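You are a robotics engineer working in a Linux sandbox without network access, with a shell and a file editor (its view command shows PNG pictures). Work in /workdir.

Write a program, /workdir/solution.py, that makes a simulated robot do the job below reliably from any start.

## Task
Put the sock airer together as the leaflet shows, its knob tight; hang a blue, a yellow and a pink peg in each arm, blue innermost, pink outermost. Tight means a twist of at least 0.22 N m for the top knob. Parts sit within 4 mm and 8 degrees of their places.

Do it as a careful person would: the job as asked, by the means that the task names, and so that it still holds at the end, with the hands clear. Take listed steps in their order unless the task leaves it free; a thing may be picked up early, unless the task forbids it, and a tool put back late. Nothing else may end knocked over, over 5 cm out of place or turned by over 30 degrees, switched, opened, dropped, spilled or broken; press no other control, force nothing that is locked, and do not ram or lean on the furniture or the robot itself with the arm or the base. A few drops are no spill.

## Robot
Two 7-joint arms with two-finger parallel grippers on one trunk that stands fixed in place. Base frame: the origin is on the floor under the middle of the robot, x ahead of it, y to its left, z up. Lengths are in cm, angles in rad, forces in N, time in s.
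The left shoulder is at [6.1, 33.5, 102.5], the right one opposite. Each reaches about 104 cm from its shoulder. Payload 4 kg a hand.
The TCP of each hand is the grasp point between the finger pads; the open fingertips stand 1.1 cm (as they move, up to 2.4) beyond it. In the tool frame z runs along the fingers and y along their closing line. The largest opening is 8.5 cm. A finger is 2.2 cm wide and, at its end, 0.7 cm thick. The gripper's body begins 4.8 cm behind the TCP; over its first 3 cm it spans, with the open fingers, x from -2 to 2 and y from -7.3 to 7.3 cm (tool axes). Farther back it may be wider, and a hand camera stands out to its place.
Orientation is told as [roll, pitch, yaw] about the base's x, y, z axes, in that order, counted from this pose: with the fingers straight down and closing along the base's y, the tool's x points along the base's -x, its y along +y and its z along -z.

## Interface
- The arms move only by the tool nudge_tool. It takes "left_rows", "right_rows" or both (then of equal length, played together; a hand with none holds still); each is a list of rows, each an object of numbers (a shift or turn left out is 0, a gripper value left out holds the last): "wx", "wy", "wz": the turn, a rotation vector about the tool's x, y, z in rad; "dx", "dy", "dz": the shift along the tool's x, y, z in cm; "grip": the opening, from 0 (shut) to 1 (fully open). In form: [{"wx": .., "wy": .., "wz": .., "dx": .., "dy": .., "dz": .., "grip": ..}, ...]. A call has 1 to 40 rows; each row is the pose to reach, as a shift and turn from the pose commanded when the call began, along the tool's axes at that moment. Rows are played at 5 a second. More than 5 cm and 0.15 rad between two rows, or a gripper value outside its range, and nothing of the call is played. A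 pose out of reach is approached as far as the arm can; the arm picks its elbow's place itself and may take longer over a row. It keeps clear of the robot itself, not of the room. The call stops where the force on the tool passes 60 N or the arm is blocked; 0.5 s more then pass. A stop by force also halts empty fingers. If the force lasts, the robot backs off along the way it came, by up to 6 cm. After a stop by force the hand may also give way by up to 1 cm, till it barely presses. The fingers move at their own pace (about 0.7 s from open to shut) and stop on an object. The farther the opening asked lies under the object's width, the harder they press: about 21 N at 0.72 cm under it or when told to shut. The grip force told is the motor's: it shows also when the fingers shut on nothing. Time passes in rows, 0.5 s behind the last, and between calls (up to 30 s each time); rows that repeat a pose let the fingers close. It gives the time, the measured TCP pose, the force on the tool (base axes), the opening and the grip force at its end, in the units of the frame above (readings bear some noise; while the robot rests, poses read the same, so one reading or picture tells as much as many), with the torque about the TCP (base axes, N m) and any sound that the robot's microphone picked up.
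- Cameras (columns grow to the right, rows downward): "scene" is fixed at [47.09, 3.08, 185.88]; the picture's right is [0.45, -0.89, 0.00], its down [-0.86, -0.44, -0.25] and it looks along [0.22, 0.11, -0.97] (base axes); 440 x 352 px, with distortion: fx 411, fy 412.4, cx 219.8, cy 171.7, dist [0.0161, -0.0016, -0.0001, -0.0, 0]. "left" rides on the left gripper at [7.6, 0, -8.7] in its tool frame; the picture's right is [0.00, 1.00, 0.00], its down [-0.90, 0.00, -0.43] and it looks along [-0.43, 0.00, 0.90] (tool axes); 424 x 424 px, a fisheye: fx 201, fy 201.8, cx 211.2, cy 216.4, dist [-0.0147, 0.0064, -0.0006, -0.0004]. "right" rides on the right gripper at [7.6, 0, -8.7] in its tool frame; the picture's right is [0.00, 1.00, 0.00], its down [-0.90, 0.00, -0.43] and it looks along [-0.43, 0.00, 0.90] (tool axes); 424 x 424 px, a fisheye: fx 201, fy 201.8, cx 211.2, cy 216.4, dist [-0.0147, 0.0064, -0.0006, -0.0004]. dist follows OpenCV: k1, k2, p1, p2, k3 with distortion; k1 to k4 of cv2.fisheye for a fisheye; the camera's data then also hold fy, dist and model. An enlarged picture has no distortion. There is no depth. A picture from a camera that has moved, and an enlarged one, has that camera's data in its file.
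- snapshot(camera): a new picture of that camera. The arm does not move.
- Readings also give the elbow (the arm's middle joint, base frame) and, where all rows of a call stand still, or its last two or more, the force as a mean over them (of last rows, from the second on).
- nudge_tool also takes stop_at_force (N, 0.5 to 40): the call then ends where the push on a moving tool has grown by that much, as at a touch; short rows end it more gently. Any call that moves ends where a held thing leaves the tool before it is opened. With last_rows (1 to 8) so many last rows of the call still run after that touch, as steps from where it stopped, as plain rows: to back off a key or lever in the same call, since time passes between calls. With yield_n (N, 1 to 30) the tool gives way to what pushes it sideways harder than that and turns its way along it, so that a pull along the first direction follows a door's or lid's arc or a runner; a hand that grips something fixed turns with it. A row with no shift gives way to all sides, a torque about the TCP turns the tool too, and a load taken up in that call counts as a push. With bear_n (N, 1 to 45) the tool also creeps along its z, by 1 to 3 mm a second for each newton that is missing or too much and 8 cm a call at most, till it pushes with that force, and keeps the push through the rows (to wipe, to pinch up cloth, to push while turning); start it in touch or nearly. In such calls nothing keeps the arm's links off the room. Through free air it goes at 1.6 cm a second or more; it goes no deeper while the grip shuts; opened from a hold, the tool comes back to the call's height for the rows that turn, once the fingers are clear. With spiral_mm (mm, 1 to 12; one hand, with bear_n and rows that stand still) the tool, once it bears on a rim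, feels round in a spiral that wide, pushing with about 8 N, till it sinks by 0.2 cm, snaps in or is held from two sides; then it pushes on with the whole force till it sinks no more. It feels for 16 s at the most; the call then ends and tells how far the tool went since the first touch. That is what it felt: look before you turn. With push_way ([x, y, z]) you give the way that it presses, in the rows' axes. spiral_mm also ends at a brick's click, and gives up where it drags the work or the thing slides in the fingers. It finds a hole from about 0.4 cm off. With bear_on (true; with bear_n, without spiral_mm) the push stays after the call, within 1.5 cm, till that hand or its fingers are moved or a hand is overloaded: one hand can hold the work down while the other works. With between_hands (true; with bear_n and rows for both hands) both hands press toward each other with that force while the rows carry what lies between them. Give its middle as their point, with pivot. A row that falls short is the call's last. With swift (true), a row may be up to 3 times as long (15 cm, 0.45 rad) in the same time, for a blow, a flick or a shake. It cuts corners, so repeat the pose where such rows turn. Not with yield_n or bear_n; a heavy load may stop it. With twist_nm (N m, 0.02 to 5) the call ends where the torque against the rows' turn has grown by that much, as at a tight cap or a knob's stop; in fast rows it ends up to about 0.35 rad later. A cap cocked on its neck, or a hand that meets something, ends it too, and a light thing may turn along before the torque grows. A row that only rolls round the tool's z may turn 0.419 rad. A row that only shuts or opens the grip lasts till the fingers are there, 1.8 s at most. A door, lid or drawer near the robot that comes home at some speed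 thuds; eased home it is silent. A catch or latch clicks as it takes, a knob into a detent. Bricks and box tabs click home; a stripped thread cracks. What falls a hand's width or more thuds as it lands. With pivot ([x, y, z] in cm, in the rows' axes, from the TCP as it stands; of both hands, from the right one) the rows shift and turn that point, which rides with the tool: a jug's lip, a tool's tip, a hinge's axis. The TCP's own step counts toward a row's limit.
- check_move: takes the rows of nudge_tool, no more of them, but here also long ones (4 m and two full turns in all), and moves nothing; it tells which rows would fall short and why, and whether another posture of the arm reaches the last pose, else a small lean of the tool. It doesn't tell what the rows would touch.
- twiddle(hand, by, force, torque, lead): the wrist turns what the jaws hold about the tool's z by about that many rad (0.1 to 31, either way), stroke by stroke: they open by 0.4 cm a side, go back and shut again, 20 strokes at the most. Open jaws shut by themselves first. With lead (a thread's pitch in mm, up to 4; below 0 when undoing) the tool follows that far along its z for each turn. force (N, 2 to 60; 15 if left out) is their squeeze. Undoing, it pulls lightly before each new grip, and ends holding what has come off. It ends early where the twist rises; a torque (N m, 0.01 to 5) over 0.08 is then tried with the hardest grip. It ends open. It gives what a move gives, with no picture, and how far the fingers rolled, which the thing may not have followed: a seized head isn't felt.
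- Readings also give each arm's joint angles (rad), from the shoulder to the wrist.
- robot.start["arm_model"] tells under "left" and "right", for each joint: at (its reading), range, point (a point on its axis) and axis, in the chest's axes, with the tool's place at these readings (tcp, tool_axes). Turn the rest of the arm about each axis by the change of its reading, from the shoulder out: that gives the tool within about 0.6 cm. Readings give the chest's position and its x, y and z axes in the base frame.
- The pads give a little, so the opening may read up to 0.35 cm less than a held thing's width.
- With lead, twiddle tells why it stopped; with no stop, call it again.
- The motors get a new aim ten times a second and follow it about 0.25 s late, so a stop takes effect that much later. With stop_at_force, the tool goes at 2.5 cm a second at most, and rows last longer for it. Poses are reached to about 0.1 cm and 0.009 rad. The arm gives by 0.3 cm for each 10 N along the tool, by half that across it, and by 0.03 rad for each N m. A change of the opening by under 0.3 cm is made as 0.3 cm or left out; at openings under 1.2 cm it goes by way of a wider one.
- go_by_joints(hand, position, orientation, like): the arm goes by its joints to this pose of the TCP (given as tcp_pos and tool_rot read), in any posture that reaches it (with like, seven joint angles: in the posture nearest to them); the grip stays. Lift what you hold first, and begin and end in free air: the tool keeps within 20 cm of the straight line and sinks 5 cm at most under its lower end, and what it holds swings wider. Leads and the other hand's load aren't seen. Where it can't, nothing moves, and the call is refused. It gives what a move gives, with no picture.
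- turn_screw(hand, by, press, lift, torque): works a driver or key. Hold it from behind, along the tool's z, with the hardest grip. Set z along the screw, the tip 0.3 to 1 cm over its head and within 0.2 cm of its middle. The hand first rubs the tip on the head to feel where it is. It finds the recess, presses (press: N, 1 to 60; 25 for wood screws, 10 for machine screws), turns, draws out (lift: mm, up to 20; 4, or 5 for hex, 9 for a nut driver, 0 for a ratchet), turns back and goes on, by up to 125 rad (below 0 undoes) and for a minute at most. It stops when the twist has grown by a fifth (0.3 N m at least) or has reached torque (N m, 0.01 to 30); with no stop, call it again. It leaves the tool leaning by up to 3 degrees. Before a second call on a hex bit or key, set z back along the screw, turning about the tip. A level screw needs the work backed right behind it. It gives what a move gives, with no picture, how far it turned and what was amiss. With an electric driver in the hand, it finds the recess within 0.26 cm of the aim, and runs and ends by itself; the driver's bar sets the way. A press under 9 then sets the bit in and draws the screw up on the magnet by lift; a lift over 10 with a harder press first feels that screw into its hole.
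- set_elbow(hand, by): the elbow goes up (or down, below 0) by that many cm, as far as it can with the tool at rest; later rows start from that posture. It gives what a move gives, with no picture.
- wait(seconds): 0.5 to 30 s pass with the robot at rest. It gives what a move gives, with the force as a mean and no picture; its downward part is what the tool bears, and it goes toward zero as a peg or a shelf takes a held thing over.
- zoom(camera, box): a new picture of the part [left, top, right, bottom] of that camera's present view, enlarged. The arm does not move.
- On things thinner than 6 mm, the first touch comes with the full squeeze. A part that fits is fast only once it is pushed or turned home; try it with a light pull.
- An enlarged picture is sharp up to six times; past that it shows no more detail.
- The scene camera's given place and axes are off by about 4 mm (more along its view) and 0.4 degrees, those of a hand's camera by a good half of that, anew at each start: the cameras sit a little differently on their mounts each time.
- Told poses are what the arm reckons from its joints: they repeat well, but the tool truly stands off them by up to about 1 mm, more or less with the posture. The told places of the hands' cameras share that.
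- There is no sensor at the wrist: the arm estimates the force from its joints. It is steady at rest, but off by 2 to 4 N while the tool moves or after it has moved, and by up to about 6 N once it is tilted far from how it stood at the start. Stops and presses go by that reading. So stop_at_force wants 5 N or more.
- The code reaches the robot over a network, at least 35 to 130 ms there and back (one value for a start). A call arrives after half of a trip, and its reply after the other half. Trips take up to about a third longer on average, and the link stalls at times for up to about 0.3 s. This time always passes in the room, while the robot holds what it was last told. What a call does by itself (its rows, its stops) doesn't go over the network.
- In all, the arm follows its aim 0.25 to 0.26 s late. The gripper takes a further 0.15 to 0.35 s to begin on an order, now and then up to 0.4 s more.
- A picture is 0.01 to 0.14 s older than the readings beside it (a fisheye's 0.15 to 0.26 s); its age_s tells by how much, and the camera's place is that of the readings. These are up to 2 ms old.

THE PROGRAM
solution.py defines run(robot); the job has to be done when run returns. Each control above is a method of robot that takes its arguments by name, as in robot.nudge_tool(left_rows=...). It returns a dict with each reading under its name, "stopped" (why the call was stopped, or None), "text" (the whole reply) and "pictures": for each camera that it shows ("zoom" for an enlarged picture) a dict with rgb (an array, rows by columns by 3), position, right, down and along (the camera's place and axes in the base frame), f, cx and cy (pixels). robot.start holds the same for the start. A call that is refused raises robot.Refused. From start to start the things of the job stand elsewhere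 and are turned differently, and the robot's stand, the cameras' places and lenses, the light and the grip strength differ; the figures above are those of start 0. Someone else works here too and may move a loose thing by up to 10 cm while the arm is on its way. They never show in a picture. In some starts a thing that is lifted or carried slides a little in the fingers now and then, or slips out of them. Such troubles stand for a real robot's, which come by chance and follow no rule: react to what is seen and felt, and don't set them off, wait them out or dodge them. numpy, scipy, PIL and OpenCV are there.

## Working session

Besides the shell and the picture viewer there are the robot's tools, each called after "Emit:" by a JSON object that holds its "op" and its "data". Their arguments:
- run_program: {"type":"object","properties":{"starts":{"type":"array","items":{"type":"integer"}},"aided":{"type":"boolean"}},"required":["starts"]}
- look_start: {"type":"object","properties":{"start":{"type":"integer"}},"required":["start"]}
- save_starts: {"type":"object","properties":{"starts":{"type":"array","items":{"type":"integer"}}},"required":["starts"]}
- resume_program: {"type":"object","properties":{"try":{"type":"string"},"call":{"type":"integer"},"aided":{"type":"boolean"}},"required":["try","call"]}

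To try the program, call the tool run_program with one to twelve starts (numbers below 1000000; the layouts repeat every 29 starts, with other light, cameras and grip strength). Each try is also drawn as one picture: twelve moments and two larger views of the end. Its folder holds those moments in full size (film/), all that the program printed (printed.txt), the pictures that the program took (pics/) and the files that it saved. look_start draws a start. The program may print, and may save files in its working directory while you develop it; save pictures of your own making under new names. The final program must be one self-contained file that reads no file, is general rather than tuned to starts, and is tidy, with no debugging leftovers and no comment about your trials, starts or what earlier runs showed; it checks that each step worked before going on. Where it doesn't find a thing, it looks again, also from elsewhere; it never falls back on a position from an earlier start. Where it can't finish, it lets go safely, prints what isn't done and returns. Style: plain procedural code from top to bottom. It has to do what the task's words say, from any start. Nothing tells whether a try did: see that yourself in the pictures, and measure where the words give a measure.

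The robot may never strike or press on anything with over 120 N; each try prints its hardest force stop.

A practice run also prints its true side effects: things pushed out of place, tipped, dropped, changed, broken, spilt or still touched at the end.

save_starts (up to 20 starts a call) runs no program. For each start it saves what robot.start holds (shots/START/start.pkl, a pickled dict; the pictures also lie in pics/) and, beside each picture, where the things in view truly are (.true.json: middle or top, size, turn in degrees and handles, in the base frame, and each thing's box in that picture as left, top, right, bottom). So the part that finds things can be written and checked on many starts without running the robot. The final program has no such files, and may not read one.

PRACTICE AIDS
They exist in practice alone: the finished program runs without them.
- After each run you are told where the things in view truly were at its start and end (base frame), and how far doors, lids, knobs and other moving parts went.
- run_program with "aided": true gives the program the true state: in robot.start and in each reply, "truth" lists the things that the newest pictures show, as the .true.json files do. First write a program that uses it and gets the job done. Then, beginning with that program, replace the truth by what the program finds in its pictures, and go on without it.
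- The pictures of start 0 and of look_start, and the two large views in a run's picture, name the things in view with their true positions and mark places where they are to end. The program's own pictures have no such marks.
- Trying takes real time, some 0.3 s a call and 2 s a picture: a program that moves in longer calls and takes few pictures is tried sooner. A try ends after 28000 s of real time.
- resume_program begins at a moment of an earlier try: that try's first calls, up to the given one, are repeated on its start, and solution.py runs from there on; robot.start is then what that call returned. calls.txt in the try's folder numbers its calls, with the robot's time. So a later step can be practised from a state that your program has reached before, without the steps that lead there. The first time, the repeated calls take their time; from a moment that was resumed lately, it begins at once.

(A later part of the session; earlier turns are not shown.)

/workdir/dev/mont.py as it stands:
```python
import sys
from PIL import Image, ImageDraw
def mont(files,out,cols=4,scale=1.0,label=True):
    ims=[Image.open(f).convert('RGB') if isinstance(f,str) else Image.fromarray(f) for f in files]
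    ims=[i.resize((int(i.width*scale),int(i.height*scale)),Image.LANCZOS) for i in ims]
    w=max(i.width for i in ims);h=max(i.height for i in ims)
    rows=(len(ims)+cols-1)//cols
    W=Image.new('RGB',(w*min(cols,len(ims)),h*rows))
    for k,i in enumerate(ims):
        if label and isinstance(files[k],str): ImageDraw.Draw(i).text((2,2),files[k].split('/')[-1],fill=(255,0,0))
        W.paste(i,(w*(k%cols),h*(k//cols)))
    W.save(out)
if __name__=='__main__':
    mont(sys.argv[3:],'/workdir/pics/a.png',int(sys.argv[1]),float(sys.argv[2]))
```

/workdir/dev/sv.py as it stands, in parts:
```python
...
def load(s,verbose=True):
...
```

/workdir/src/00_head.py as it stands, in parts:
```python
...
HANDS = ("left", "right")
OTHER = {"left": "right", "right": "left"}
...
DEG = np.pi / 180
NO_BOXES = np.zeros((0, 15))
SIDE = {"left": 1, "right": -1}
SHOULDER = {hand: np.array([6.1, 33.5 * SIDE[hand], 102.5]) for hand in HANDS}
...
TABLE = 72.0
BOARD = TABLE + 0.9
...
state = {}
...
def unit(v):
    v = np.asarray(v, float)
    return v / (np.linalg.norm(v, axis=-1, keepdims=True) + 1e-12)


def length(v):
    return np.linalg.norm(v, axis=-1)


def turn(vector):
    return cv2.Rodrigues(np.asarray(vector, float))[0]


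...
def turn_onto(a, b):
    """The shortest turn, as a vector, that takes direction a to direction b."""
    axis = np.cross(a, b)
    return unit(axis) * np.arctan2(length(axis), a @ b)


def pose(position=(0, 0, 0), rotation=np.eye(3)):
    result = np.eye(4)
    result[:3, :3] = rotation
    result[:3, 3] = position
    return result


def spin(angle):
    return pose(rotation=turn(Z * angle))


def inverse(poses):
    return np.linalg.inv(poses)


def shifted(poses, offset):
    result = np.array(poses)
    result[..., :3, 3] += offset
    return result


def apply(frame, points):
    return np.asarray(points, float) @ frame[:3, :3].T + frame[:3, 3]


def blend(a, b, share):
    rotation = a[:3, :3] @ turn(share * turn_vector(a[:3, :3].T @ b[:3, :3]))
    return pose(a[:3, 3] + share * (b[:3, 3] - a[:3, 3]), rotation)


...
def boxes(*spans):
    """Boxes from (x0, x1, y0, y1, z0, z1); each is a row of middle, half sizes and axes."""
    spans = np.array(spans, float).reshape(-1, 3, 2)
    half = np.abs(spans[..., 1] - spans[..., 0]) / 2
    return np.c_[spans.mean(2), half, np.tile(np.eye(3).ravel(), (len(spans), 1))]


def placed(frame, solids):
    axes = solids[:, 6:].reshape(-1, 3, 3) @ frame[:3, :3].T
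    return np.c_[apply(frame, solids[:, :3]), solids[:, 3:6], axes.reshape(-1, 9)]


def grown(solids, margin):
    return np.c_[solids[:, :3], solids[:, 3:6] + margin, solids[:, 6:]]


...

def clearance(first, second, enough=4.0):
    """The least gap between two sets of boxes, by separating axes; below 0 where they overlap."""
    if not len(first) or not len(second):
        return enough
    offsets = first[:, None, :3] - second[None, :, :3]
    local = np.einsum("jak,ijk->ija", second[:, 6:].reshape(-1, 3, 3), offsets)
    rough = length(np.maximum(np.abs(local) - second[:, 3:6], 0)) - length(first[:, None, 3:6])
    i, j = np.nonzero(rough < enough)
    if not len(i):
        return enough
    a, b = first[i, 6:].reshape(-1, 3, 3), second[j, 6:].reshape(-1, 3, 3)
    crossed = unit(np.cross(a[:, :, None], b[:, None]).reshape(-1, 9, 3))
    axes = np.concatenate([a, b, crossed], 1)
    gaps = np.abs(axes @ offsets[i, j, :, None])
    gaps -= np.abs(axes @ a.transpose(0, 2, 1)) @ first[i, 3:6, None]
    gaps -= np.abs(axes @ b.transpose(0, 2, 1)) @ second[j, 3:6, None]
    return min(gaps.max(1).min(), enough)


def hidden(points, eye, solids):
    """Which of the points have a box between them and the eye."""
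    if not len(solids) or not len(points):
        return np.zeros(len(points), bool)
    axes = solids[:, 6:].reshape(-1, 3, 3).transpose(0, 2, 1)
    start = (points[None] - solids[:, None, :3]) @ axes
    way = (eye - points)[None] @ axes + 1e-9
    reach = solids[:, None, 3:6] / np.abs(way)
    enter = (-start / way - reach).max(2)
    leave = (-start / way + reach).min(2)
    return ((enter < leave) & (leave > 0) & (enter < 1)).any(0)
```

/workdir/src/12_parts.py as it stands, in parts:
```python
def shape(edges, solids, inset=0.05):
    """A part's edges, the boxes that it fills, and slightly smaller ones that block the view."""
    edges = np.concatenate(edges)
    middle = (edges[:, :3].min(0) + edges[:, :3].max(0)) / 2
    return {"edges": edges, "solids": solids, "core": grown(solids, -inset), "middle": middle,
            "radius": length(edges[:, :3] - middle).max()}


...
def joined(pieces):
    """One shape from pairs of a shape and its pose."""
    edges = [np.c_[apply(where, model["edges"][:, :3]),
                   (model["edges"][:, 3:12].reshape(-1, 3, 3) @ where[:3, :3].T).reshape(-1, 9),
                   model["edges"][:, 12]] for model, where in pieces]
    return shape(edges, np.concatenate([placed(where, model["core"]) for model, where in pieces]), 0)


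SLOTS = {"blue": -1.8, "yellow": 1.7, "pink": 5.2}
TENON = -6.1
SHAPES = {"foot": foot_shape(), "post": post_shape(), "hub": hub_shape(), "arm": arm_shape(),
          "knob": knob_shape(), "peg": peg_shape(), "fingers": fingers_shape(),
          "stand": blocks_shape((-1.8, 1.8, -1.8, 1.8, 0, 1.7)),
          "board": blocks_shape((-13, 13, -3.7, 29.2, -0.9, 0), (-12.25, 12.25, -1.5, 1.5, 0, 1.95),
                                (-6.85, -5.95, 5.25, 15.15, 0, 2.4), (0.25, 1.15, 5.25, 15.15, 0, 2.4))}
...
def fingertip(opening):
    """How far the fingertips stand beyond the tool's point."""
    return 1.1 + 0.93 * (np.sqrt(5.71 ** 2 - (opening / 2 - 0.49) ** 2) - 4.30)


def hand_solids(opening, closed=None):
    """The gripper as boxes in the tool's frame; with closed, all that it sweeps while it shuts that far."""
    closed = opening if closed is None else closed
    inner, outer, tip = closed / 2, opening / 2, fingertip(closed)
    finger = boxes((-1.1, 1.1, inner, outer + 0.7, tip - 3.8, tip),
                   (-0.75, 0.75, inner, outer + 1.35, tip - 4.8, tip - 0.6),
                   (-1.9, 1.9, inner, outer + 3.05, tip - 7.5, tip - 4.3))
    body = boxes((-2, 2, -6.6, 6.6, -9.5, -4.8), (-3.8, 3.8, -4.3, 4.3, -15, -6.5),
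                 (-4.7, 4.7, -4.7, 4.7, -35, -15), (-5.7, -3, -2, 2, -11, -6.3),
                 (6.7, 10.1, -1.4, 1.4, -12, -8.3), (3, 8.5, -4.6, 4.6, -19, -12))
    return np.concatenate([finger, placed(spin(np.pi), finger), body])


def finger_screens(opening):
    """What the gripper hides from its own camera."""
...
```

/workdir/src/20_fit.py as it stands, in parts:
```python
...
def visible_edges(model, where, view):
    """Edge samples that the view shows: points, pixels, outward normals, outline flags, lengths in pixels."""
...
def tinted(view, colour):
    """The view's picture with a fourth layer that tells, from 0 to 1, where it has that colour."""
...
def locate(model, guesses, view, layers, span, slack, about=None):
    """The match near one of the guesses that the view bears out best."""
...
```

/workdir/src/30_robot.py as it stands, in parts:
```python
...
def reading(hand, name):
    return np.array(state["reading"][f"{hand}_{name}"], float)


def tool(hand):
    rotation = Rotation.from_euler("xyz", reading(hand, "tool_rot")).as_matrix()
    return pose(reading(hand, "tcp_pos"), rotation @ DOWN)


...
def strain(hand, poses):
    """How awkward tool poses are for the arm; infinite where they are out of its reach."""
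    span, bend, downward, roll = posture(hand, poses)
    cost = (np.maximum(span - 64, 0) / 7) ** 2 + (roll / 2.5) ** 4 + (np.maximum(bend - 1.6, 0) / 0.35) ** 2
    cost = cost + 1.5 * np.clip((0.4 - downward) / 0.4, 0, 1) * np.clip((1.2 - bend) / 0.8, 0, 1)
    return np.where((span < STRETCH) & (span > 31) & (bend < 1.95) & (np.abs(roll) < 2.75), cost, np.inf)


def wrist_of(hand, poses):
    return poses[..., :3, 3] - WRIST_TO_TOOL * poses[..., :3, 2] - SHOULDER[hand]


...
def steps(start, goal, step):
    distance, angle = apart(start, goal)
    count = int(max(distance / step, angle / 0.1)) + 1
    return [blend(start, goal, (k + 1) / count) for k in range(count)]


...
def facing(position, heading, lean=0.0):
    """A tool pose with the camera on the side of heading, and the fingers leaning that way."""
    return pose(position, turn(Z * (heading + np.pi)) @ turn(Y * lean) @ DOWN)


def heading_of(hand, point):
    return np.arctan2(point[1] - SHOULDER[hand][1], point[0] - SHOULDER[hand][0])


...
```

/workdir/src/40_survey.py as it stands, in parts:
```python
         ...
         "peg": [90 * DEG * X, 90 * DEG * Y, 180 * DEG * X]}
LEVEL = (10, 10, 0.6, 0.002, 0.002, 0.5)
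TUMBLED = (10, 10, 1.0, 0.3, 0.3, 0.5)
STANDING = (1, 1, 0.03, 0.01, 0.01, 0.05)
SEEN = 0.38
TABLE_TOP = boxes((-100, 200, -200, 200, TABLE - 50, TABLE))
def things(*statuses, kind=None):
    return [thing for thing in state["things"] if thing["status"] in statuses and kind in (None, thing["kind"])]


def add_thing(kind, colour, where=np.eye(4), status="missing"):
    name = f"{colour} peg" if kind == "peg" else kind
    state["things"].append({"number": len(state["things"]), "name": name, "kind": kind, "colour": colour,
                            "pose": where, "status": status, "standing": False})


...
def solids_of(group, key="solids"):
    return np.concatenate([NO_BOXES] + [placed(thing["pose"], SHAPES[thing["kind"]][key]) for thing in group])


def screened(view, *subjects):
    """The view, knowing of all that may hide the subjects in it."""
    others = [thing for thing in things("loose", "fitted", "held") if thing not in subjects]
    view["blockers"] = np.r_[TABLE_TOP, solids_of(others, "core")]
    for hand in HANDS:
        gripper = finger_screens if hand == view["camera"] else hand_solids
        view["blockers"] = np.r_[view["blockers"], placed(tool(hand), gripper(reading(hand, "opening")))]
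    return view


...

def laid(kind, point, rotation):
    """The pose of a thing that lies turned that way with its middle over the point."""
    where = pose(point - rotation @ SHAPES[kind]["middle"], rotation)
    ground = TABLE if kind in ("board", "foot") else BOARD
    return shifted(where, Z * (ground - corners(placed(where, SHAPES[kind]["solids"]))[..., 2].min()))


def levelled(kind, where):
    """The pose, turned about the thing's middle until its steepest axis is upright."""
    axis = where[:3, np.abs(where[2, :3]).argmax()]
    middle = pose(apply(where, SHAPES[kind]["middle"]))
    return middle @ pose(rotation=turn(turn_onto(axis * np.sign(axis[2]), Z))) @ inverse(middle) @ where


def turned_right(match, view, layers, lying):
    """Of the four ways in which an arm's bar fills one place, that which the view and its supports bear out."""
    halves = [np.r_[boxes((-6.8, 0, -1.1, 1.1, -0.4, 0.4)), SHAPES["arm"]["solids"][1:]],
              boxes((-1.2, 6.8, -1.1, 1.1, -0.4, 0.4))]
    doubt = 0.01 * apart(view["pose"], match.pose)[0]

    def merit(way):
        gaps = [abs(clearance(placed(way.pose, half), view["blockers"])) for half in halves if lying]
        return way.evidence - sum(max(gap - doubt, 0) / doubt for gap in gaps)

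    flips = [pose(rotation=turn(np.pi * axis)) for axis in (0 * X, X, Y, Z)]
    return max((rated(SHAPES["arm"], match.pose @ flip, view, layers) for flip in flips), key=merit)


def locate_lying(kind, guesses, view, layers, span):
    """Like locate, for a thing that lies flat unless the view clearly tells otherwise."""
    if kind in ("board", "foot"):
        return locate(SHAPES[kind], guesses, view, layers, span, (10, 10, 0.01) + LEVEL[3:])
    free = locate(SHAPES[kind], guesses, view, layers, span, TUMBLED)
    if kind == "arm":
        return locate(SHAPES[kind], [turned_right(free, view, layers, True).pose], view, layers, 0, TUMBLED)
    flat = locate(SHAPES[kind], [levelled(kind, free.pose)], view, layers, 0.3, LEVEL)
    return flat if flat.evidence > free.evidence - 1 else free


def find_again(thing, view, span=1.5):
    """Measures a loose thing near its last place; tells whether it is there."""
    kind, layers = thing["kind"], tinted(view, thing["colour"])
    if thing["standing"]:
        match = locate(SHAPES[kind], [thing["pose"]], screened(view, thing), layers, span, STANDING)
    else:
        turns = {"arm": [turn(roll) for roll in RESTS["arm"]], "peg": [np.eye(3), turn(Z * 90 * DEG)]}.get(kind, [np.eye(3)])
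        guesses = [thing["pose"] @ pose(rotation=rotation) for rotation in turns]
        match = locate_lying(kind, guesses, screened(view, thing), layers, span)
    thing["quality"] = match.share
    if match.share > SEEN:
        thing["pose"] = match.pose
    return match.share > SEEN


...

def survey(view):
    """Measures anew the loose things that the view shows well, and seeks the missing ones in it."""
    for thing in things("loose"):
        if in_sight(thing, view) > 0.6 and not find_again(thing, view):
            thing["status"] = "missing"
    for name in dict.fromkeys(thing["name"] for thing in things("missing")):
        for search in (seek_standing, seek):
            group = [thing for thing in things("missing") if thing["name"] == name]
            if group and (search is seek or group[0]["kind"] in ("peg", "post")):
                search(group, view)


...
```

```bash
cd /workdir && python3 - <<'E'
s=open('src/00_head.py').read()
a=s.index('def placed('); b=s.index('def grown')
s=s[:a]+'''def placed(frames, solids):
    """The boxes moved into a frame, or into each of several."""
    frames = np.reshape(frames, (-1, 4, 4))
    turns = frames[:, :3, :3].transpose(0, 2, 1)
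    middles = solids[:, :3] @ turns + frames[:, None, :3, 3]
    axes = solids[:, 6:].reshape(-1, 3) @ turns
    return np.c_[middles.reshape(-1, 3), np.tile(solids[:, 3:6], (len(frames), 1)), axes.reshape(-1, 9)]


'''+s[b:]
a=s.index('def clearance('); b=s.index('def hidden')
s=s[:a]+'''def gaps(first, second, enough):
    """For each of the first boxes, its least gap to the second ones; below 0 where they overlap."""
    if len(first) > 2000:
        return np.concatenate([gaps(some, second, enough) for some in np.array_split(first, len(first) // 1000)])
    offsets = first[None, :, :3] - second[:, None, :3]
    local = offsets @ second[:, 6:].reshape(-1, 3, 3).transpose(0, 2, 1)
    rough = length(np.maximum(np.abs(local) - second[:, None, 3:6], 0)) - length(first[:, 3:6])
    j, i = np.nonzero(rough < enough)
    a, b = first[i, 6:].reshape(-1, 3, 3), second[j, 6:].reshape(-1, 3, 3)
    axes = np.concatenate([a, b, unit(np.cross(a[:, :, None], b[:, None]).reshape(-1, 9, 3))], 1)
    spaces = np.abs(axes @ offsets[j, i, :, None])
    spaces -= np.abs(axes @ a.transpose(0, 2, 1)) @ first[i, 3:6, None]
    spaces -= np.abs(axes @ b.transpose(0, 2, 1)) @ second[j, 3:6, None]
    result = np.full(len(first), float(enough))
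    np.minimum.at(result, i, np.where(length(axes) > 0.5, spaces[..., 0], -np.inf).max(1))
    return result


def clearance(first, second, enough=4.0):
    return gaps(first, second, enough).min(initial=enough)


'''+s[b:]
open('src/00_head.py','w').write(s)

s=open('src/12_parts.py').read()
s=s.replace('''    finger = boxes((-1.1, 1.1, inner, outer + 0.7, tip - 3.8, tip),
                   (-0.75, 0.75, inner, outer + 1.35, tip - 4.8, tip - 0.6),''','''    finger = boxes((-0.8, 0.8, inner, outer + 0.7, tip - 1, tip),
                   (-1.1, 1.1, inner, outer + 0.7, tip - 3.8, tip - 0.3),
                   (-0.75, 0.75, inner, outer + 1.35, tip - 4.8, tip - 0.75),''')
open('src/12_parts.py','w').write(s)

s=open('src/40_survey.py').read()
a=s.index('def screened('); b=s.index('def laid')
s=s[:a]+'''def limbs(hand):
    """Boxes round one of the robot's arms and its gripper."""
    joints = [SHOULDER[hand], reading(hand, "elbow"), SHOULDER[hand] + wrist_of(hand, tool(hand))]
    links = [placed(pose(a, turn(turn_onto(Z, unit(b - a)))), boxes((-5, 5, -5, 5, -5, length(b - a) + 5)))
             for a, b in zip(joints, joints[1:])]
    return np.concatenate(links + [placed(tool(hand), hand_solids(reading(hand, "opening")))])


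def present_but(*subjects):
    return [thing for thing in things("loose", "fitted", "held") if thing not in subjects]


def screened(view, *subjects):
    """The view, knowing of all that may hide the subjects in it."""
    robot = [placed(tool(hand), finger_screens(reading(hand, "opening"))) if hand == view["camera"] else limbs(hand)
             for hand in HANDS]
    view["blockers"] = np.concatenate([TABLE_TOP, solids_of(present_but(*subjects), "core")] + robot)
    return view


def blank_view(eye, blockers):
    """A view without a picture, wide enough for anything, to tell what an eye would see."""
    return {"pose": eye, "f": 1.0, "centre": np.full(2, 50.0), "rgb": np.zeros((100, 100)), "blockers": blockers}


def in_sight(thing, view):
    """The share of a thing's edges that nothing hides in the view."""
    shown, total = (len(visible_edges(SHAPES[thing["kind"]], thing["pose"], one)[0])
                    for one in (screened(view, thing), blank_view(view["pose"], NO_BOXES)))
    return shown / max(total, 1)


'''+s[b:]
a=s.index('def levelled('); b=s.index('def turned_right')
s=s[:a]+'''def levelled(kind, where):
    """The pose, turned about the thing's middle until it lies on a face; an arm is only rolled."""
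    up = unit(where[2, :3] * (kind != "arm", 1, 1))
    face = np.sign(up) * (np.arange(3) == np.abs(up).argmax())
    middle = pose(SHAPES[kind]["middle"])
    return where @ middle @ pose(rotation=turn(turn_onto(face, up))) @ inverse(middle)


'''+s[b:]
a=s.index('''    if kind == "arm":
        return locate('''); b=s.index('def find_again')
s=s[:a]+'''    if kind == "arm":
        free = turned_right(free, view, layers, True)
        flat = locate(SHAPES[kind], [levelled(kind, free.pose)], view, layers, 0.2, UNROLLED, free.pose)
    else:
        flat = locate(SHAPES[kind], [levelled(kind, free.pose)], view, layers, 0.2, LEVEL)
    return flat if flat.evidence > 0.94 * free.evidence - 0.4 else free


'''+s[b:]
s=s.replace("STANDING = ","UNROLLED = (1, 1, 1, 0.002, 0.2, 0.2)\nSTANDING = ")
s=s.replace('''"pose": where, "status": status, "standing": False})''','''"pose": where, "status": status, "standing": False, "host": None, "shunned": 0.0})''')
s=s.replace('''def survey(view):
    """Measures anew the loose things that the view shows well, and seeks the missing ones in it."""
''','''def relocate(thing, where):
    """Notes a new pose of a thing; what is fitted on it goes along."""
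    for guest in things("fitted"):
        if guest["host"] is thing:
            relocate(guest, where @ inverse(thing["pose"]) @ guest["pose"])
    thing["pose"] = where


def find_airer(view):
    """Measures what is built so far as one body, wherever it may have been pushed."""
    built = things("fitted")
    foot = built[0]["pose"]
    model = joined([(SHAPES[thing["kind"]], inverse(foot) @ thing["pose"]) for thing in built])
    layers = np.maximum(tinted(view, "white"), tinted(view, "mint"))
    for span, yaws in ((1.5, [0]), (12, np.arange(-45, 45, 4) * DEG)):
        match = locate(model, [foot @ spin(yaw) for yaw in yaws], screened(view, *built), layers, span, FLAT)
        if match.share > SEEN:
            relocate(built[0], match.pose)
            return


def survey(view):
    """Measures anew the things that the view shows well, and seeks the missing ones in it."""
    if things("fitted") and in_sight(things("fitted")[0], view) > 0.3:
        find_airer(view)
''')
s=s.replace("(10, 10, 0.01) + LEVEL[3:])","FLAT)").replace("LEVEL = (","FLAT = (10, 10, 0.01, 0.001, 0.001, 0.5)\nLEVEL = (")
open('src/40_survey.py','w').write(s)
E
cat > src/50_plan.py <<'E'
# ---------------------------------------------------------------- choosing grasps

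FINGER_ROOM = 0.9
HOVER = pose((0, 0, -6))
HANDOVER_COST = 4.0
# How many like positions a part has in its seat, and how far above the seat it first meets its host.
SYMMETRY = {"foot": 4, "post": 4, "hub": 4, "arm": 1, "knob": 12, "peg": 2}
ENTRY = {"foot": 0.0, "post": 3.0, "hub": 4.4, "arm": 2.0, "knob": 1.4, "peg": 4.6}


def fan(site, closing, inward, width, depths, most_lean, cost=0.0):
    """Grasps that lean about the closing line; the fingers pass the site by depth in the inward direction."""
    grasps = []
    for lean, depth, side in itertools.product(np.arange(-most_lean, most_lean + 1, 15) * DEG, depths, (1, -1)):
        along = turn(lean * closing) @ inward
        tip = site + inward * (depth - 0.45 - 0.65 * abs(np.sin(lean))) + 0.45 * along
        rotation = np.c_[side * np.cross(closing, along), side * closing, along]
        grasps.append((pose(tip - fingertip(width) * along, rotation), width, cost))
    return grasps


def grasp_list(kind):
    sideways = [(X, Y), (X, -Y), (Y, X), (Y, -X)]
    if kind == "foot":
        fans = [fan(3.7 * Z, closing, -Z, 3.2, [1.2], 45) for closing in (X, Y)]
    elif kind == "post":
        fans = [fan(12.5 * Z, closing, -Z, 1.6, [1.3], 30) for closing in (X, Y)]
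        fans += [fan(z * Z, *way, 1.6, [0.65, 1.3], 60) for way in sideways for z in (3, 7.5, 11.5)]
    elif kind == "hub":
        fans = [fan(aside * np.cross(closing, Z), closing, inward, 5.6, [0.2, 0.8], 60, abs(aside))
                for closing in (X, Y) for inward in (Z, -Z) for aside in (-1.6, 0, 1.6)]
        fans += [fan(0 * Z, *way, 5.6, [-0.8], 30, 1.0) for way in sideways]
    elif kind == "knob":
        fans = [fan(0.8 * Z, turn(Z * angle * DEG) @ X, inward, 4.05, [0.55], 75)
                for angle in range(15, 180, 30) for inward in (Z, -Z)]
    elif kind == "peg":
        fans = [fan(-0.7 * Z, Y, -Z, 1.4, [0.45], 60), fan(-0.7 * Z, X, -Z, 2.0, [0.15, 0.45], 60, 0.5)]
        for closing, inward in sideways:
            fans.append(fan(-0.6 * Z, closing, inward, closing @ (2.0, 1.4, 0), [0.5], 60, 0.7))
            fans.append(fan(-4.4 * Z, closing, inward, closing @ (1.4, 0.9, 0), [0.35, 0.6], 60, 0.5))
    else:
        fans = [fan(x * X, Y, inward, 2.2, [0.25, 0.6, 1.1], 75)
                for x in (-5, -3.6, 0, 3.4, 5.6) for inward in (Z, -Z)]
        fans += [fan(x * X, Z, inward, 0.8, [-0.2, 0.3, 0.9], 60) for x in (-3.9, 0, 3.4, 6) for inward in (Y, -Y)]
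        for skew, x, side in itertools.product((-34, -17, 17, 34), (-4, 0, 5), (1, -1)):
            _, across, up = turn(X * skew * DEG).T
            fans.append(fan(x * X, across, side * up, 2.3, [0.6], 30, abs(skew) / 10))
            fans.append(fan(x * X, up, side * across, 1.2, [0.4], 30, abs(skew) / 8))
    return sum(fans, [])


def grasp_table(kind, grasps):
    """The grasps as arrays, with the hand's boxes in the part's frame and costs for holding and for seating."""
    poses, widths, costs = map(np.array, zip(*grasps))
    solids = SHAPES[kind]["solids"]
    hands = np.array([placed(where, hand_solids(width + FINGER_ROOM, width)) for where, width, _ in grasps])
    pad = np.array([(x, 0, -z) for x in np.linspace(-0.95, 0.95, 8) for z in np.arange(0.05, 3, 0.1)])
    points = np.array([apply(where, pad + fingertip(width) * Z) for where, width, _ in grasps])
    local = np.einsum("bak,gpbk->gpba", solids[:, 6:].reshape(-1, 3, 3), points[:, :, None] - solids[:, :3])
    contact = 6.6 * (np.abs(local) < solids[:, 3:6]).all(3).any(2).mean(1)
    palm = gaps(hands[:, 8], solids, 1.0)
    holding = np.where(palm > 0.2, costs + (1.1 / (contact + 0.1)) ** 2, np.inf)

    lean = np.arccos(np.clip(-poses[:, 2, 2], -1, 1))
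    spot = TENON * X * (kind == "arm")
    lever = length((points[:, 95] - spot)[:, :2])
    camera_aside = length((poses @ (7.6, 0, -8.7, 1))[:, :2] - spot[:2])
    seating = (lean / (55 * DEG)) ** 2 + (lever / 3.5) ** 2 + 0.6 * np.clip(1 - camera_aside / 5, 0, 1)
    return {"poses": poses, "widths": widths, "hands": hands, "holding": holding,
            "seating": np.where(lean < 80 * DEG, seating, np.inf)}


def obstacles(*subjects):
    """The table, the leaflet behind the boards and all things but the subjects, as boxes."""
    leaflet = placed(bench_frame(), boxes((-34, 34, 37, 70, 0, 10), (-34, 34, 39, 70, 0, 45)))
    known = [thing for thing in things("loose", "fitted", "missing", "fixed") if thing not in subjects]
    return np.concatenate([TABLE_TOP, leaflet, solids_of(known)])


def bench_frame():
    """Midway between the two racks, with x along them and y away from the robot."""
    first, second = (thing["pose"] for thing in state["things"] if thing["kind"] == "board")
    return blend(first, second, 0.5)


def crowding(hands, solids):
    """A cost for how near each of several sets of the hand's boxes comes to the solids."""
    margins = np.array([0, 0, 0.1, 0.15] * 2 + [0.5] * 6)
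    room = gaps(hands.reshape(-1, 15), solids, 1.3).reshape(-1, len(margins)) - margins
    costs = (0.7 * np.exp(-np.maximum(room, 0) / 0.09) + 0.2 * np.maximum(0.8 - room, 0) + 8 * np.maximum(-room, 0))
    return np.where(room.min(1, initial=1) > -0.45, costs.sum(1), np.inf)


def stance_costs(table, where, solids, base, rise):
    """For each hand and grasp, the cost of holding a part there, and of coming and going."""
    poses = where @ table["poses"]
    costs = np.array([base + strain(hand, poses) + 0.2 * strain(hand, shifted(poses, Z * rise))
                      + 0.1 * strain(hand, poses @ pose(-3 * Z)) for hand in HANDS])
    open_ones = np.isfinite(costs).any(0)
    costs[:, open_ones] += crowding(table["hands"][open_ones], placed(inverse(where), solids))
    return costs


def picking_costs(part):
    table = state["grasps"][part["kind"]]
    lean = np.arccos(np.clip(-(part["pose"] @ table["poses"])[:, 2, 2], -1, 1))
    base = np.where(lean < 85 * DEG, table["holding"] + part["shunned"] + (lean / (70 * DEG)) ** 2, np.inf)
    return stance_costs(table, part["pose"], obstacles(part), base, 3)


def like_poses(kind, where):
    return [where @ spin(2 * np.pi * k / SYMMETRY[kind]) for k in range(SYMMETRY[kind])]


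def seating_costs(part, where, table):
    """For each like position in the seat, each hand and each grasp, the cost of putting the part in."""
    return np.array([stance_costs(table, one, obstacles(part), table["seating"], ENTRY[part["kind"]] + 1.5)
                     for one in like_poses(part["kind"], where)])


def meeting_poses(kind):
    """Poses over the table in which a part might pass from hand to hand."""
    spots = apply(bench_frame(), [(x, 8, 0) for x in range(-36, 37, 12)])
    spots = sorted(spots, key=lambda spot: max(length(spot - SHOULDER[hand]) for hand in HANDS))[:3]
    turns = Rotation.random(250, random_state=0).as_matrix()
    return np.array([pose(spot + Z * height - rotation @ SHAPES[kind]["middle"], rotation)
                     for spot in spots for height in (20, 30) for rotation in turns])


def meeting_strain(hand, meetings, grasp):
    """The strain of holding the part at each meeting, with the wrist on its own side and well up."""
    poses = meetings @ grasp
    wrists = wrist_of(hand, poses) + SHOULDER[hand]
    aside = SIDE[hand] * np.cross(unit(meetings[:, :3, 3] * (1, 1, 0)), wrists)[:, 2]
    cost = strain(hand, poses) + 0.2 * strain(hand, poses @ HOVER) + 0.3 * (1 + poses[:, 2, 2]) ** 2
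    return np.where((aside > 8) & (wrists[:, 2] > 88), cost + 0.01 * (meetings[:, 2, 3] - 90), np.inf)


def best_handover(part, giver, table, before, after):
    """The cheapest way to pass a part on: its cost, the giver's and taker's grasps, and the meeting pose.

    before holds the costs so far for the giver's grasps in table, after those to come for the taker's.
    """
    taking, meetings, solids = state["grasps"][part["kind"]], meeting_poses(part["kind"]), obstacles(part)
    after = after + taking["holding"] + part["shunned"] + HANDOVER_COST
    takers = np.argsort(after)[:min(np.isfinite(after).sum(), 120)]
    strains = np.array([meeting_strain(OTHER[giver], meetings, grasp) for grasp in taking["poses"][takers]])
    best = np.inf, None, None, None
    for given in np.argsort(before):
        if before[given] + after.min() + 0.5 >= best[0]:
            break
        costs = before[given] + after[takers] + crowding(taking["hands"][takers], grown(table["hands"][given], 0.6))
        fitting = np.nonzero(costs < best[0])[0]
        costs = costs[fitting, None] + strains[fitting] + meeting_strain(giver, meetings, table["poses"][given])
        for row, meeting in zip(*np.unravel_index(np.argsort(costs, None)[:200], costs.shape)):
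            if costs[row, meeting] >= best[0]:
                break
            taken = takers[fitting[row]]
            if clearance(placed(meetings[meeting], np.r_[table["hands"][given], taking["hands"][taken]]), solids) > 3:
                best = costs[row, meeting], given, taken, meetings[meeting]
    return best


def passing_costs(part, giver, after):
    """For a spread of the giver's grasps, the rough cost of passing the part on and having it seated."""
    table = state["grasps"][part["kind"]]
    takers = np.argsort(after + table["holding"])[:25]
    costs = np.full(len(table["poses"]), np.inf)
    firm = np.nonzero(table["holding"] < 1.5)[0]
    for given in np.random.default_rng(0).permutation(firm)[:250]:
        nearness = crowding(table["hands"][takers], grown(table["hands"][given], 0.8))
        costs[given] = HANDOVER_COST + 1.5 + np.min((after + table["holding"])[takers] + nearness)
    return costs


def best_way(part, where, table, before):
    """How to get a part into its seat from grasps with these costs so far: straight, or by the other hand."""
    totals = before + seating_costs(part, where, table)
    position, side, grasp = np.unravel_index(totals.argmin(), totals.shape)
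    best = {"cost": totals.min(), "hand": HANDS[side], "grasp": grasp, "position": position, "meeting": None}
    if part["kind"] == "foot" or best["cost"] < before.min() + HANDOVER_COST + 1.5:
        return best
    after = seating_costs(part, where, state["grasps"][part["kind"]]).min(0)
    for passes, (side, hand) in itertools.product((1, 2), enumerate(HANDS)):
        if before[side].min() + passes * (HANDOVER_COST + 1) + after[(side + passes) % 2].min() < best["cost"]:
            onward = after[1 - side] if passes == 1 else passing_costs(part, OTHER[hand], after[side])
            cost, grasp, taken, meeting = best_handover(part, hand, table, before[side], onward)
            if cost < best["cost"]:
                best = {"cost": cost, "hand": hand, "grasp": grasp, "taken": taken, "meeting": meeting}
    return best


def cheapest_pairing(costs):
    """The least sum of costs[..., part, seat] that gives each part a seat, and the seats in that order."""
    parts, seats = costs.shape[-2:]
    orders = np.array(list(itertools.permutations(range(seats), parts)))
    sums = costs[..., np.arange(parts), orders].sum(-1)
    return sums.min(-1), orders[sums.argmin(-1)]


def pair_costs(picking, seating):
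    """The cost for each part and seat; where no one grasp serves both, that of a handover."""
    straight = (picking[:, None] + seating[..., None, :, :, :]).min((-1, -2))
    passed = picking.min((1, 2))[:, None] + seating.min((-1, -2))[..., None, :] + HANDOVER_COST + 2
    return np.minimum(np.minimum(straight, passed), 99)


def next_pair(parts, seats):
    """Shares like parts out among their seats, and gives the easiest pair."""
    table = state["grasps"][parts[0]["kind"]]
    costs = pair_costs(np.array([picking_costs(part) for part in parts]),
                       np.array([seating_costs(parts[0], seat_pose(seat), table).min(0) for seat in seats]))
    order = cheapest_pairing(costs)[1]
    first = costs[np.arange(len(parts)), order].argmin()
    return parts[first], seats[order[first]]


def building_site(foot):
    """A free place for the foot from which the hands reach the knob and the outer slots best."""
    table, solids = state["grasps"]["peg"], obstacles(foot)[1:]
    picking = np.array([picking_costs(peg) for peg in things("loose", "missing") if peg["colour"] == "pink"])
    upright = np.nonzero(np.isfinite(table["seating"]) & (table["widths"] == 1.4) & (table["holding"] < 0.7))[0]
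    slots = np.array([like_poses("peg", spin(k * np.pi / 2) @ pose((13.2, 0, 20.1))) for k in range(4)])
    sites = [(-0.5, foot["pose"])]
    for x, y in itertools.product(range(-8, 9, 2), range(3, 16, 2)):
        spot = bench_frame() @ pose((x, y, TABLE - BOARD))
        path = steps(foot["pose"], pose(spot[:3, 3], foot["pose"][:3, :3]), 2)
        room = clearance(placed(path, SHAPES["foot"]["solids"]), solids)
        if room > 0.7:
            sites += [(0.5 / room, spot @ spin(yaw * DEG)) for yaw in range(0, 90, 15)]

    def cost(site):
        extra, where = site
        x, y, _ = apply(inverse(bench_frame()), where[:3, 3])
        poses = shifted((where @ slots)[:, :, None] @ table["poses"][upright], 6 * Z)
        seating = np.stack([strain(hand, poses).min(1) + table["seating"][upright] for hand in HANDS], 1)
        top = where[:3, 3] + 25 * Z
        turning = min(strain(hand, facing(top, heading_of(hand, top))) for hand in HANDS)
        pegging = cheapest_pairing(pair_costs(picking[..., upright], seating))[0]
        return extra + min(turning, 50) + 0.4 * pegging + (x / 6) ** 2 - 0.08 * min(y, 11)

    return min(sites, key=cost)[1]


def seat_pose(seat):
    return seat["host"]["part"]["pose"] @ seat["offset"]


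def list_seats():
    """The leaflet's steps: each seat names the part that it takes, and lies at an offset on an earlier one."""
    def seat(name, host, offset):
        return {"name": name, "host": host, "offset": offset, "part": None}

    foot = seat("foot", None, None)
    post = seat("post", foot, pose(2.2 * Z))
    hub = seat("hub", post, pose(14.6 * Z))
    arms = [seat("arm", hub, spin(k * np.pi / 2) @ pose((8, 0, 1.5))) for k in range(4)]
    pegs = [seat(f"{colour} peg", arm, pose((x, 0, 1.8))) for colour, x in SLOTS.items() for arm in arms]
    return [foot, post, hub, *arms, seat("knob", hub, pose(1.9 * Z)), *pegs]


E
cat > dev/pl.py <<'E'
from lib import *
t=time.time(); state['grasps']={k:grasp_table(k,grasp_list(k)) for k in SYMMETRY}; print({k:len(v['poses']) for k,v in state['grasps'].items()},time.time()-t)
for s in sys.argv[1:]:
    state['things']=pickle.load(open(f'/tmp/things{s}.pkl','rb'))
    for t in state['things']: t.update(host=None,shunned=0.)
    seats=list_seats(); foot=things('loose',kind='foot')[0]; t0=time.time(); W=building_site(foot)
    print(s,'site',W[:2,3],(inverse(bench_frame())@W)[:2,3],int(np.arctan2(W[1,0],W[0,0])/DEG)%90,end=': ')
    while True:
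        op=[x for x in seats if x['part'] is None]
        if not op: break
        op=[x for x in op if x['name']==op[0]['name']]
        if op[0]['name']=='foot': p,se,w=foot,op[0],W
        else:
            p,se=next_pair([t for t in things('loose') if t['name']==op[0]['name']],op); w=seat_pose(se)
        T=state['grasps'][p['kind']]; b=best_way(p,w,T,picking_costs(p))
        print('%s:%s%s%.1f/%d'%(p['name'][:2],b['hand'][0].upper(),'*' if b['meeting'] is not None else '',b['cost'],np.arccos(-(p['pose']@T['poses'][b['grasp']])[2,2].clip(-1,1))/DEG+.5),end=' ')
        p.update(pose=w,status='fitted'); se['part']=p
    print('%.0fs'%(time.time()-t0))
E
export OMP_NUM_THREADS=1 OPENBLAS_NUM_THREADS=1; (python3 dev/pl.py 3 6 11 13 16 19 > /tmp/o1 2>&1 & python3 dev/pl.py 17 23 8 15 27 28 >/tmp/o2 2>&1; wait); cat /tmp/o1 /tmp/o2
```

```text
{'foot': 28, 'post': 452, 'hub': 472, 'arm': 1572, 'knob': 264, 'peg': 270} 0.8972125053405762
3 site [ 57.445 -42.363] [-2.073 12.318] 47: fo:R0.0/0 po:R1.3/30 hu:R0.1/1 ar:R1.4/14 ar:R2.3/14 ar:R5.6/21 ar:R*11.1/15 kn:R1.3/0 bl:R0.6/0 bl:R0.7/0 bl:R0.9/15 bl:R1.0/15 ye:R0.7/0 ye:R0.7/0 ye:R0.8/0 ye:R0.9/15 pi:R0.7/0 pi:R0.8/0 pi:R0.9/15 pi:R1.6/15 5s
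6 site [49.232 53.855] [ 4.632 14.954] 79: fo:L0.0/0 po:L0.1/0 hu:L0.3/15 ar:L1.0/5 ar:L1.1/6 ar:L1.2/2 ar:L2.1/5 kn:L1.0/15 bl:L0.6/0 bl:L0.6/0 bl:L0.6/0 bl:L0.7/0 ye:L0.6/0 ye:L0.7/0 ye:L0.7/0 ye:L0.7/0 pi:L0.6/0 pi:L0.6/0 pi:L0.7/0 pi:L0.7/0 3s
11 site [60.845 12.397] [0. 3.] 74: fo:L0.2/15 po:L1.0/15 hu:R0.6/8 ar:L1.8/12 ar:L2.8/16 ar:L4.1/4 ar:R4.2/29 kn:R1.5/15 bl:L0.7/0 bl:L1.0/0 bl:L1.0/15 bl:R1.3/15 ye:L0.9/0 ye:R1.1/0 ye:L1.2/15 ye:R1.8/30 pi:L0.7/0 pi:R0.8/0 pi:L0.9/0 pi:L1.2/15 3s
13 site [61.629 17.478] [0. 3.] 31: fo:L0.3/15 po:L1.1/30 hu:R1.1/30 ar:L1.5/14 ar:L1.6/16 ar:R4.3/28 ar:R*12.0/9 kn:R3.2/15 bl:L0.7/0 bl:L1.0/0 bl:L1.0/15 bl:R1.2/15 ye:L0.7/0 ye:L1.0/15 ye:L1.2/15 ye:R1.2/15 pi:L0.7/0 pi:L0.8/0 pi:L1.0/15 pi:L1.2/15 3s
16 site [60.776 14.481] [0. 3.] 45: fo:L0.6/15 po:L0.8/15 hu:R1.3/15 ar:L1.1/11 ar:L1.9/7 ar:R4.2/15 ar:R*8.0/15 kn:R2.3/15 bl:L0.7/0 bl:L0.9/0 bl:L1.1/15 bl:R1.2/15 ye:L0.7/0 ye:R1.0/0 ye:L1.0/15 ye:L1.0/0 pi:R0.7/0 pi:L0.8/0 pi:L1.0/15 pi:L1.2/15 4s
19 site [48.454 52.131] [ 0. 13.] 75: fo:L0.0/0 po:L0.1/0 hu:L0.4/16 ar:L1.6/18 ar:L2.3/16 ar:L2.5/14 ar:R*12.2/0 kn:L3.4/15 bl:L0.6/0 bl:L0.6/0 bl:L0.6/0 bl:L0.9/0 ye:L0.7/0 ye:L0.6/0 ye:L0.7/0 ye:L0.8/0 pi:L0.6/0 pi:L0.6/0 pi:L0.7/0 pi:L0.8/0 3s
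{'foot': 28, 'post': 452, 'hub': 472, 'arm': 1572, 'knob': 264, 'peg': 270} 1.1173877716064453
17 site [65.068 18.482] [-1.347  5.352] 41: fo:L0.0/0 po:L1.1/30 hu:R1.1/30 ar:L2.7/16 ar:L3.0/2 ar:L4.0/14 ar:R5.5/10 kn:R2.4/30 bl:L0.7/0 bl:L0.8/0 bl:L1.0/15 bl:L1.6/15 ye:L0.8/0 ye:L1.1/15 ye:R1.3/15 ye:L1.3/15 pi:L0.8/0 pi:L0.8/0 pi:L1.3/15 pi:L1.6/15 4s
23 site [63.263 12.723] [0.095 5.71 ] 9: fo:L0.0/0 po:L0.4/15 hu:R1.4/30 ar:R2.4/31 ar:L3.4/16 ar:L5.6/28 ar:L*12.3/30 kn:R6.8/15 bl:L0.8/0 bl:L1.1/15 bl:R1.3/15 bl:L1.3/15 ye:L0.7/0 ye:L1.1/15 ye:L1.2/15 ye:R1.3/15 pi:L0.8/0 pi:R0.9/0 pi:L1.3/15 pi:L1.6/15 5s
8 site [61.535 13.064] [0. 3.] 77: fo:L0.2/15 po:L0.6/15 hu:R0.9/15 ar:L1.1/11 ar:R2.4/34 ar:L*9.2/1 ar:R*11.9/22 kn:R2.4/30 bl:L0.7/0 bl:L1.0/0 bl:R1.3/15 bl:L1.6/15 ye:L0.9/0 ye:L1.2/15 ye:L1.3/0 ye:R1.3/15 pi:L0.7/0 pi:R0.9/0 pi:L0.9/0 pi:L1.5/15 5s
15 site [66.518 22.45 ] [-0.  3.] 12: fo:L0.2/15 po:L1.3/30 hu:R2.8/45 ar:L1.1/7 ar:R3.7/38 ar:L5.0/1 ar:L5.8/29 kn:R3.7/45 bl:L0.6/0 bl:L1.1/15 bl:L1.2/15 bl:L2.2/30 ye:L0.7/0 ye:L1.0/0 ye:L1.2/15 ye:L2.4/30 pi:L0.7/0 pi:L0.8/0 pi:L1.4/15 pi:L2.0/30 4s
27 site [ 54.733 -43.963] [ 0. 11.] 44: fo:R0.0/0 po:R1.0/30 hu:R0.1/0 ar:R1.1/12 ar:R2.4/16 ar:R*12.4/2 ar:Linf/109 kn:R1.1/0 bl:R0.6/0 bl:R0.7/0 bl:R0.8/0 bl:R0.9/15 ye:R0.6/0 ye:R0.7/0 ye:R0.7/0 ye:R0.8/0 pi:R0.6/0 pi:R0.8/0 pi:R0.8/0 pi:R1.2/15 4s
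28 site [66.524 14.02 ] [-2.  3.] 78: fo:L0.2/15 po:L1.4/30 hu:R1.6/30 ar:L1.4/6 ar:L3.8/33 ar:R*10.1/64 ar:R12.4/21 kn:R6.0/30 bl:L0.7/0 bl:L1.4/0 bl:L2.0/30 bl:R2.1/30 ye:L1.3/0 ye:R1.6/15 ye:L1.7/15 ye:R2.1/30 pi:L0.7/0 pi:R1.2/15 pi:L1.3/0 pi:L2.4/30 3s
```

```bash
cd /workdir && python3 - <<'E'
s=open('src/50_plan.py').read()
s=s.replace('''def fan(site, closing, inward, width, depths, most_lean, cost=0.0):''','''def fan(site, closing, inward, width, depths, most_lean, cost=0.0, room=FINGER_ROOM):''').replace("rotation), width, cost))","rotation), width, width + room, cost))")
s=s.replace('''        for skew, x, side in itertools.product((-34, -17, 17, 34), (-4, 0, 5), (1, -1)):
            _, across, up = turn(X * skew * DEG).T
            fans.append(fan(x * X, across, side * up, 2.3, [0.6], 30, abs(skew) / 10))
            fans.append(fan(x * X, up, side * across, 1.2, [0.4], 30, abs(skew) / 8))
''','''        # Taken askew, the bar squares itself up between the pads.
        for skew, x, side in itertools.product((-0.6, -0.3, 0.3, 0.6), (-5, 0, 5.6), (1, -1)):
            _, across, up = turn(X * skew).T
            fans.append(fan(x * X, across, side * up, 2.2, [0.6], 30, 6 * abs(skew), 1.1))
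            fans.append(fan(x * X, up, side * across, 0.8, [0.4], 30, 6 * abs(skew), 1.8))
            fans.append(fan(x * X, turn(Z * skew) @ Y, side * Z, 2.2, [0.25], 45, 8 * abs(skew), 1 + 3 * abs(skew)))
''')
s=s.replace("poses, widths, costs = map","poses, widths, openings, costs = map").replace("hand_solids(width + FINGER_ROOM, width)) for where, width, _ in grasps","hand_solids(opening, width)) for where, width, opening, _ in grasps").replace("for where, width, _ in grasps","for where, width in zip(poses, widths)").replace('"widths": widths, "hands"','"widths": widths, "openings": openings, "hands"')
open('src/50_plan.py','w').write(s)
s=open('src/40_survey.py').read()
s=s.replace('''    return flat if flat.evidence > 0.94 * free.evidence - 0.4 else free
''','''    return grounded(kind, flat if flat.evidence > 0.94 * free.evidence - 0.4 else free, view)
''')
s=s.replace('''def locate_lying(''','''def grounded(kind, match, view):
    """The match, shifted a little along the line of sight until the thing rests on what is under it."""
    sight = match.pose[:3, 3] - view["pose"][:3, 3]
    poses = [shifted(match.pose, share * sight) for share in np.linspace(0.016, -0.016, 25)]
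    free = gaps(placed(poses, SHAPES[kind]["solids"]), view["blockers"], 1).reshape(25, -1).min(1) > 0.02
    return match if free[0] or not free.any() else match._replace(pose=poses[free.argmax()])


def locate_lying(''')
open('src/40_survey.py','w').write(s)
E
export OMP_NUM_THREADS=1 OPENBLAS_NUM_THREADS=1; (python3 dev/sv.py 0 3 6 11 13 16 19 > /tmp/o1 & python3 dev/sv.py 0 17 23 8 15 27 28 >/tmp/o2; wait); cat /tmp/o1 /tmp/o2 | sed 's/arm //g' | grep -v scene
cat > /tmp/a.py <<'E'
import sys; sys.path.insert(0,'dev')
from lib import *
state['grasps']={k:grasp_table(k,grasp_list(k)) for k in SYMMETRY}; T=state['grasps']['arm']
for s in (27,28,8,3,19,17):
    state['things']=pickle.load(open(f'/tmp/things{s}.pkl','rb'))
    for p in things('loose',kind='arm'):
        c=picking_costs(p); h,g=np.unravel_index(c.argmin(),c.shape)
        if c.min()>1.8: print(s,p['pose'][:3,3],c.min(1),'hold %.1f strain %.1f'%(T['holding'][g],strain(HANDS[h],p['pose']@T['poses'][g])),T['widths'][g],(p['pose']@T['poses'][g])[2,2].round(2),gaps(placed(p['pose'],T['hands'][g]),obstacles(p),2).round(1))
E
python3 /tmp/a.py
```

```text
Traceback (most recent call last):
  File "/workdir/dev/sv.py", line 40, in <module>
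    for s in sys.argv[2:]: o+=load(int(s),int(sys.argv[1]))
                              ~~~~^^^^^^^^^^^^^^^^^^^^^^^^^
  File "/workdir/dev/sv.py", line 28, in load
    t=time.time(); survey(v); print(s,'scene %.0fs'%(time.time()-t),[t['name'] for t in things('missing')],'min q %.2f'%min(t['quality'] for t in things('loose')))
                   ~~~~~~^^^
  File "/workdir/src/40_survey.py", line 224, in survey
    search(group, view)
    ~~~~~~^^^^^^^^^^^^^
  File "/workdir/src/40_survey.py", line 170, in seek
    best = max(best, locate_lying(kind, guesses, screened(view), layers, span), key=lambda m: m.share)
                                                 ~~~~~~~~^^^^^^
  File "/workdir/src/40_survey.py", line 48, in screened
    robot = [placed(tool(hand), finger_screens(reading(hand, "opening"))) if hand == view["camera"] else limbs(hand)
                                                                                                         ~~~~~^^^^^^
  File "/workdir/src/40_survey.py", line 36, in limbs
    joints = [SHOULDER[hand], reading(hand, "elbow"), SHOULDER[hand] + wrist_of(hand, tool(hand))]
                              ~~~~~~~^^^^^^^^^^^^^^^
  File "/workdir/src/30_robot.py", line 11, in reading
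    return np.array(state["reading"][f"{hand}_{name}"], float)
                    ~~~~~~~~~~~~~~~~^^^^^^^^^^^^^^^^^^
KeyError: 'left_elbow'
Traceback (most recent call last):
  File "/workdir/dev/sv.py", line 40, in <module>
    for s in sys.argv[2:]: o+=load(int(s),int(sys.argv[1]))
                              ~~~~^^^^^^^^^^^^^^^^^^^^^^^^^
  File "/workdir/dev/sv.py", line 28, in load
    t=time.time(); survey(v); print(s,'scene %.0fs'%(time.time()-t),[t['name'] for t in things('missing')],'min q %.2f'%min(t['quality'] for t in things('loose')))
                   ~~~~~~^^^
  File "/workdir/src/40_survey.py", line 224, in survey
    search(group, view)
    ~~~~~~^^^^^^^^^^^^^
  File "/workdir/src/40_survey.py", line 170, in seek
    best = max(best, locate_lying(kind, guesses, screened(view), layers, span), key=lambda m: m.share)
                                                 ~~~~~~~~^^^^^^
  File "/workdir/src/40_survey.py", line 48, in screened
    robot = [placed(tool(hand), finger_screens(reading(hand, "opening"))) if hand == view["camera"] else limbs(hand)
                                                                                                         ~~~~~^^^^^^
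  File "/workdir/src/40_survey.py", line 36, in limbs
    joints = [SHOULDER[hand], reading(hand, "elbow"), SHOULDER[hand] + wrist_of(hand, tool(hand))]
                              ~~~~~~~^^^^^^^^^^^^^^^
  File "/workdir/src/30_robot.py", line 11, in reading
    return np.array(state["reading"][f"{hand}_{name}"], float)
                    ~~~~~~~~~~~~~~~~^^^^^^^^^^^^^^^^^^
KeyError: 'left_elbow'
Traceback (most recent call last):
  File "/tmp/a.py", line 7, in <module>
    c=picking_costs(p); h,g=np.unravel_index(c.argmin(),c.shape)
  File "/workdir/src/50_plan.py", line 109, in picking_costs
    base = np.where(lean < 85 * DEG, table["holding"] + part["shunned"] + (lean / (70 * DEG)) ** 2, np.inf)
                                                        ~~~~^^^^^^^^^^^
KeyError: 'shunned'
```

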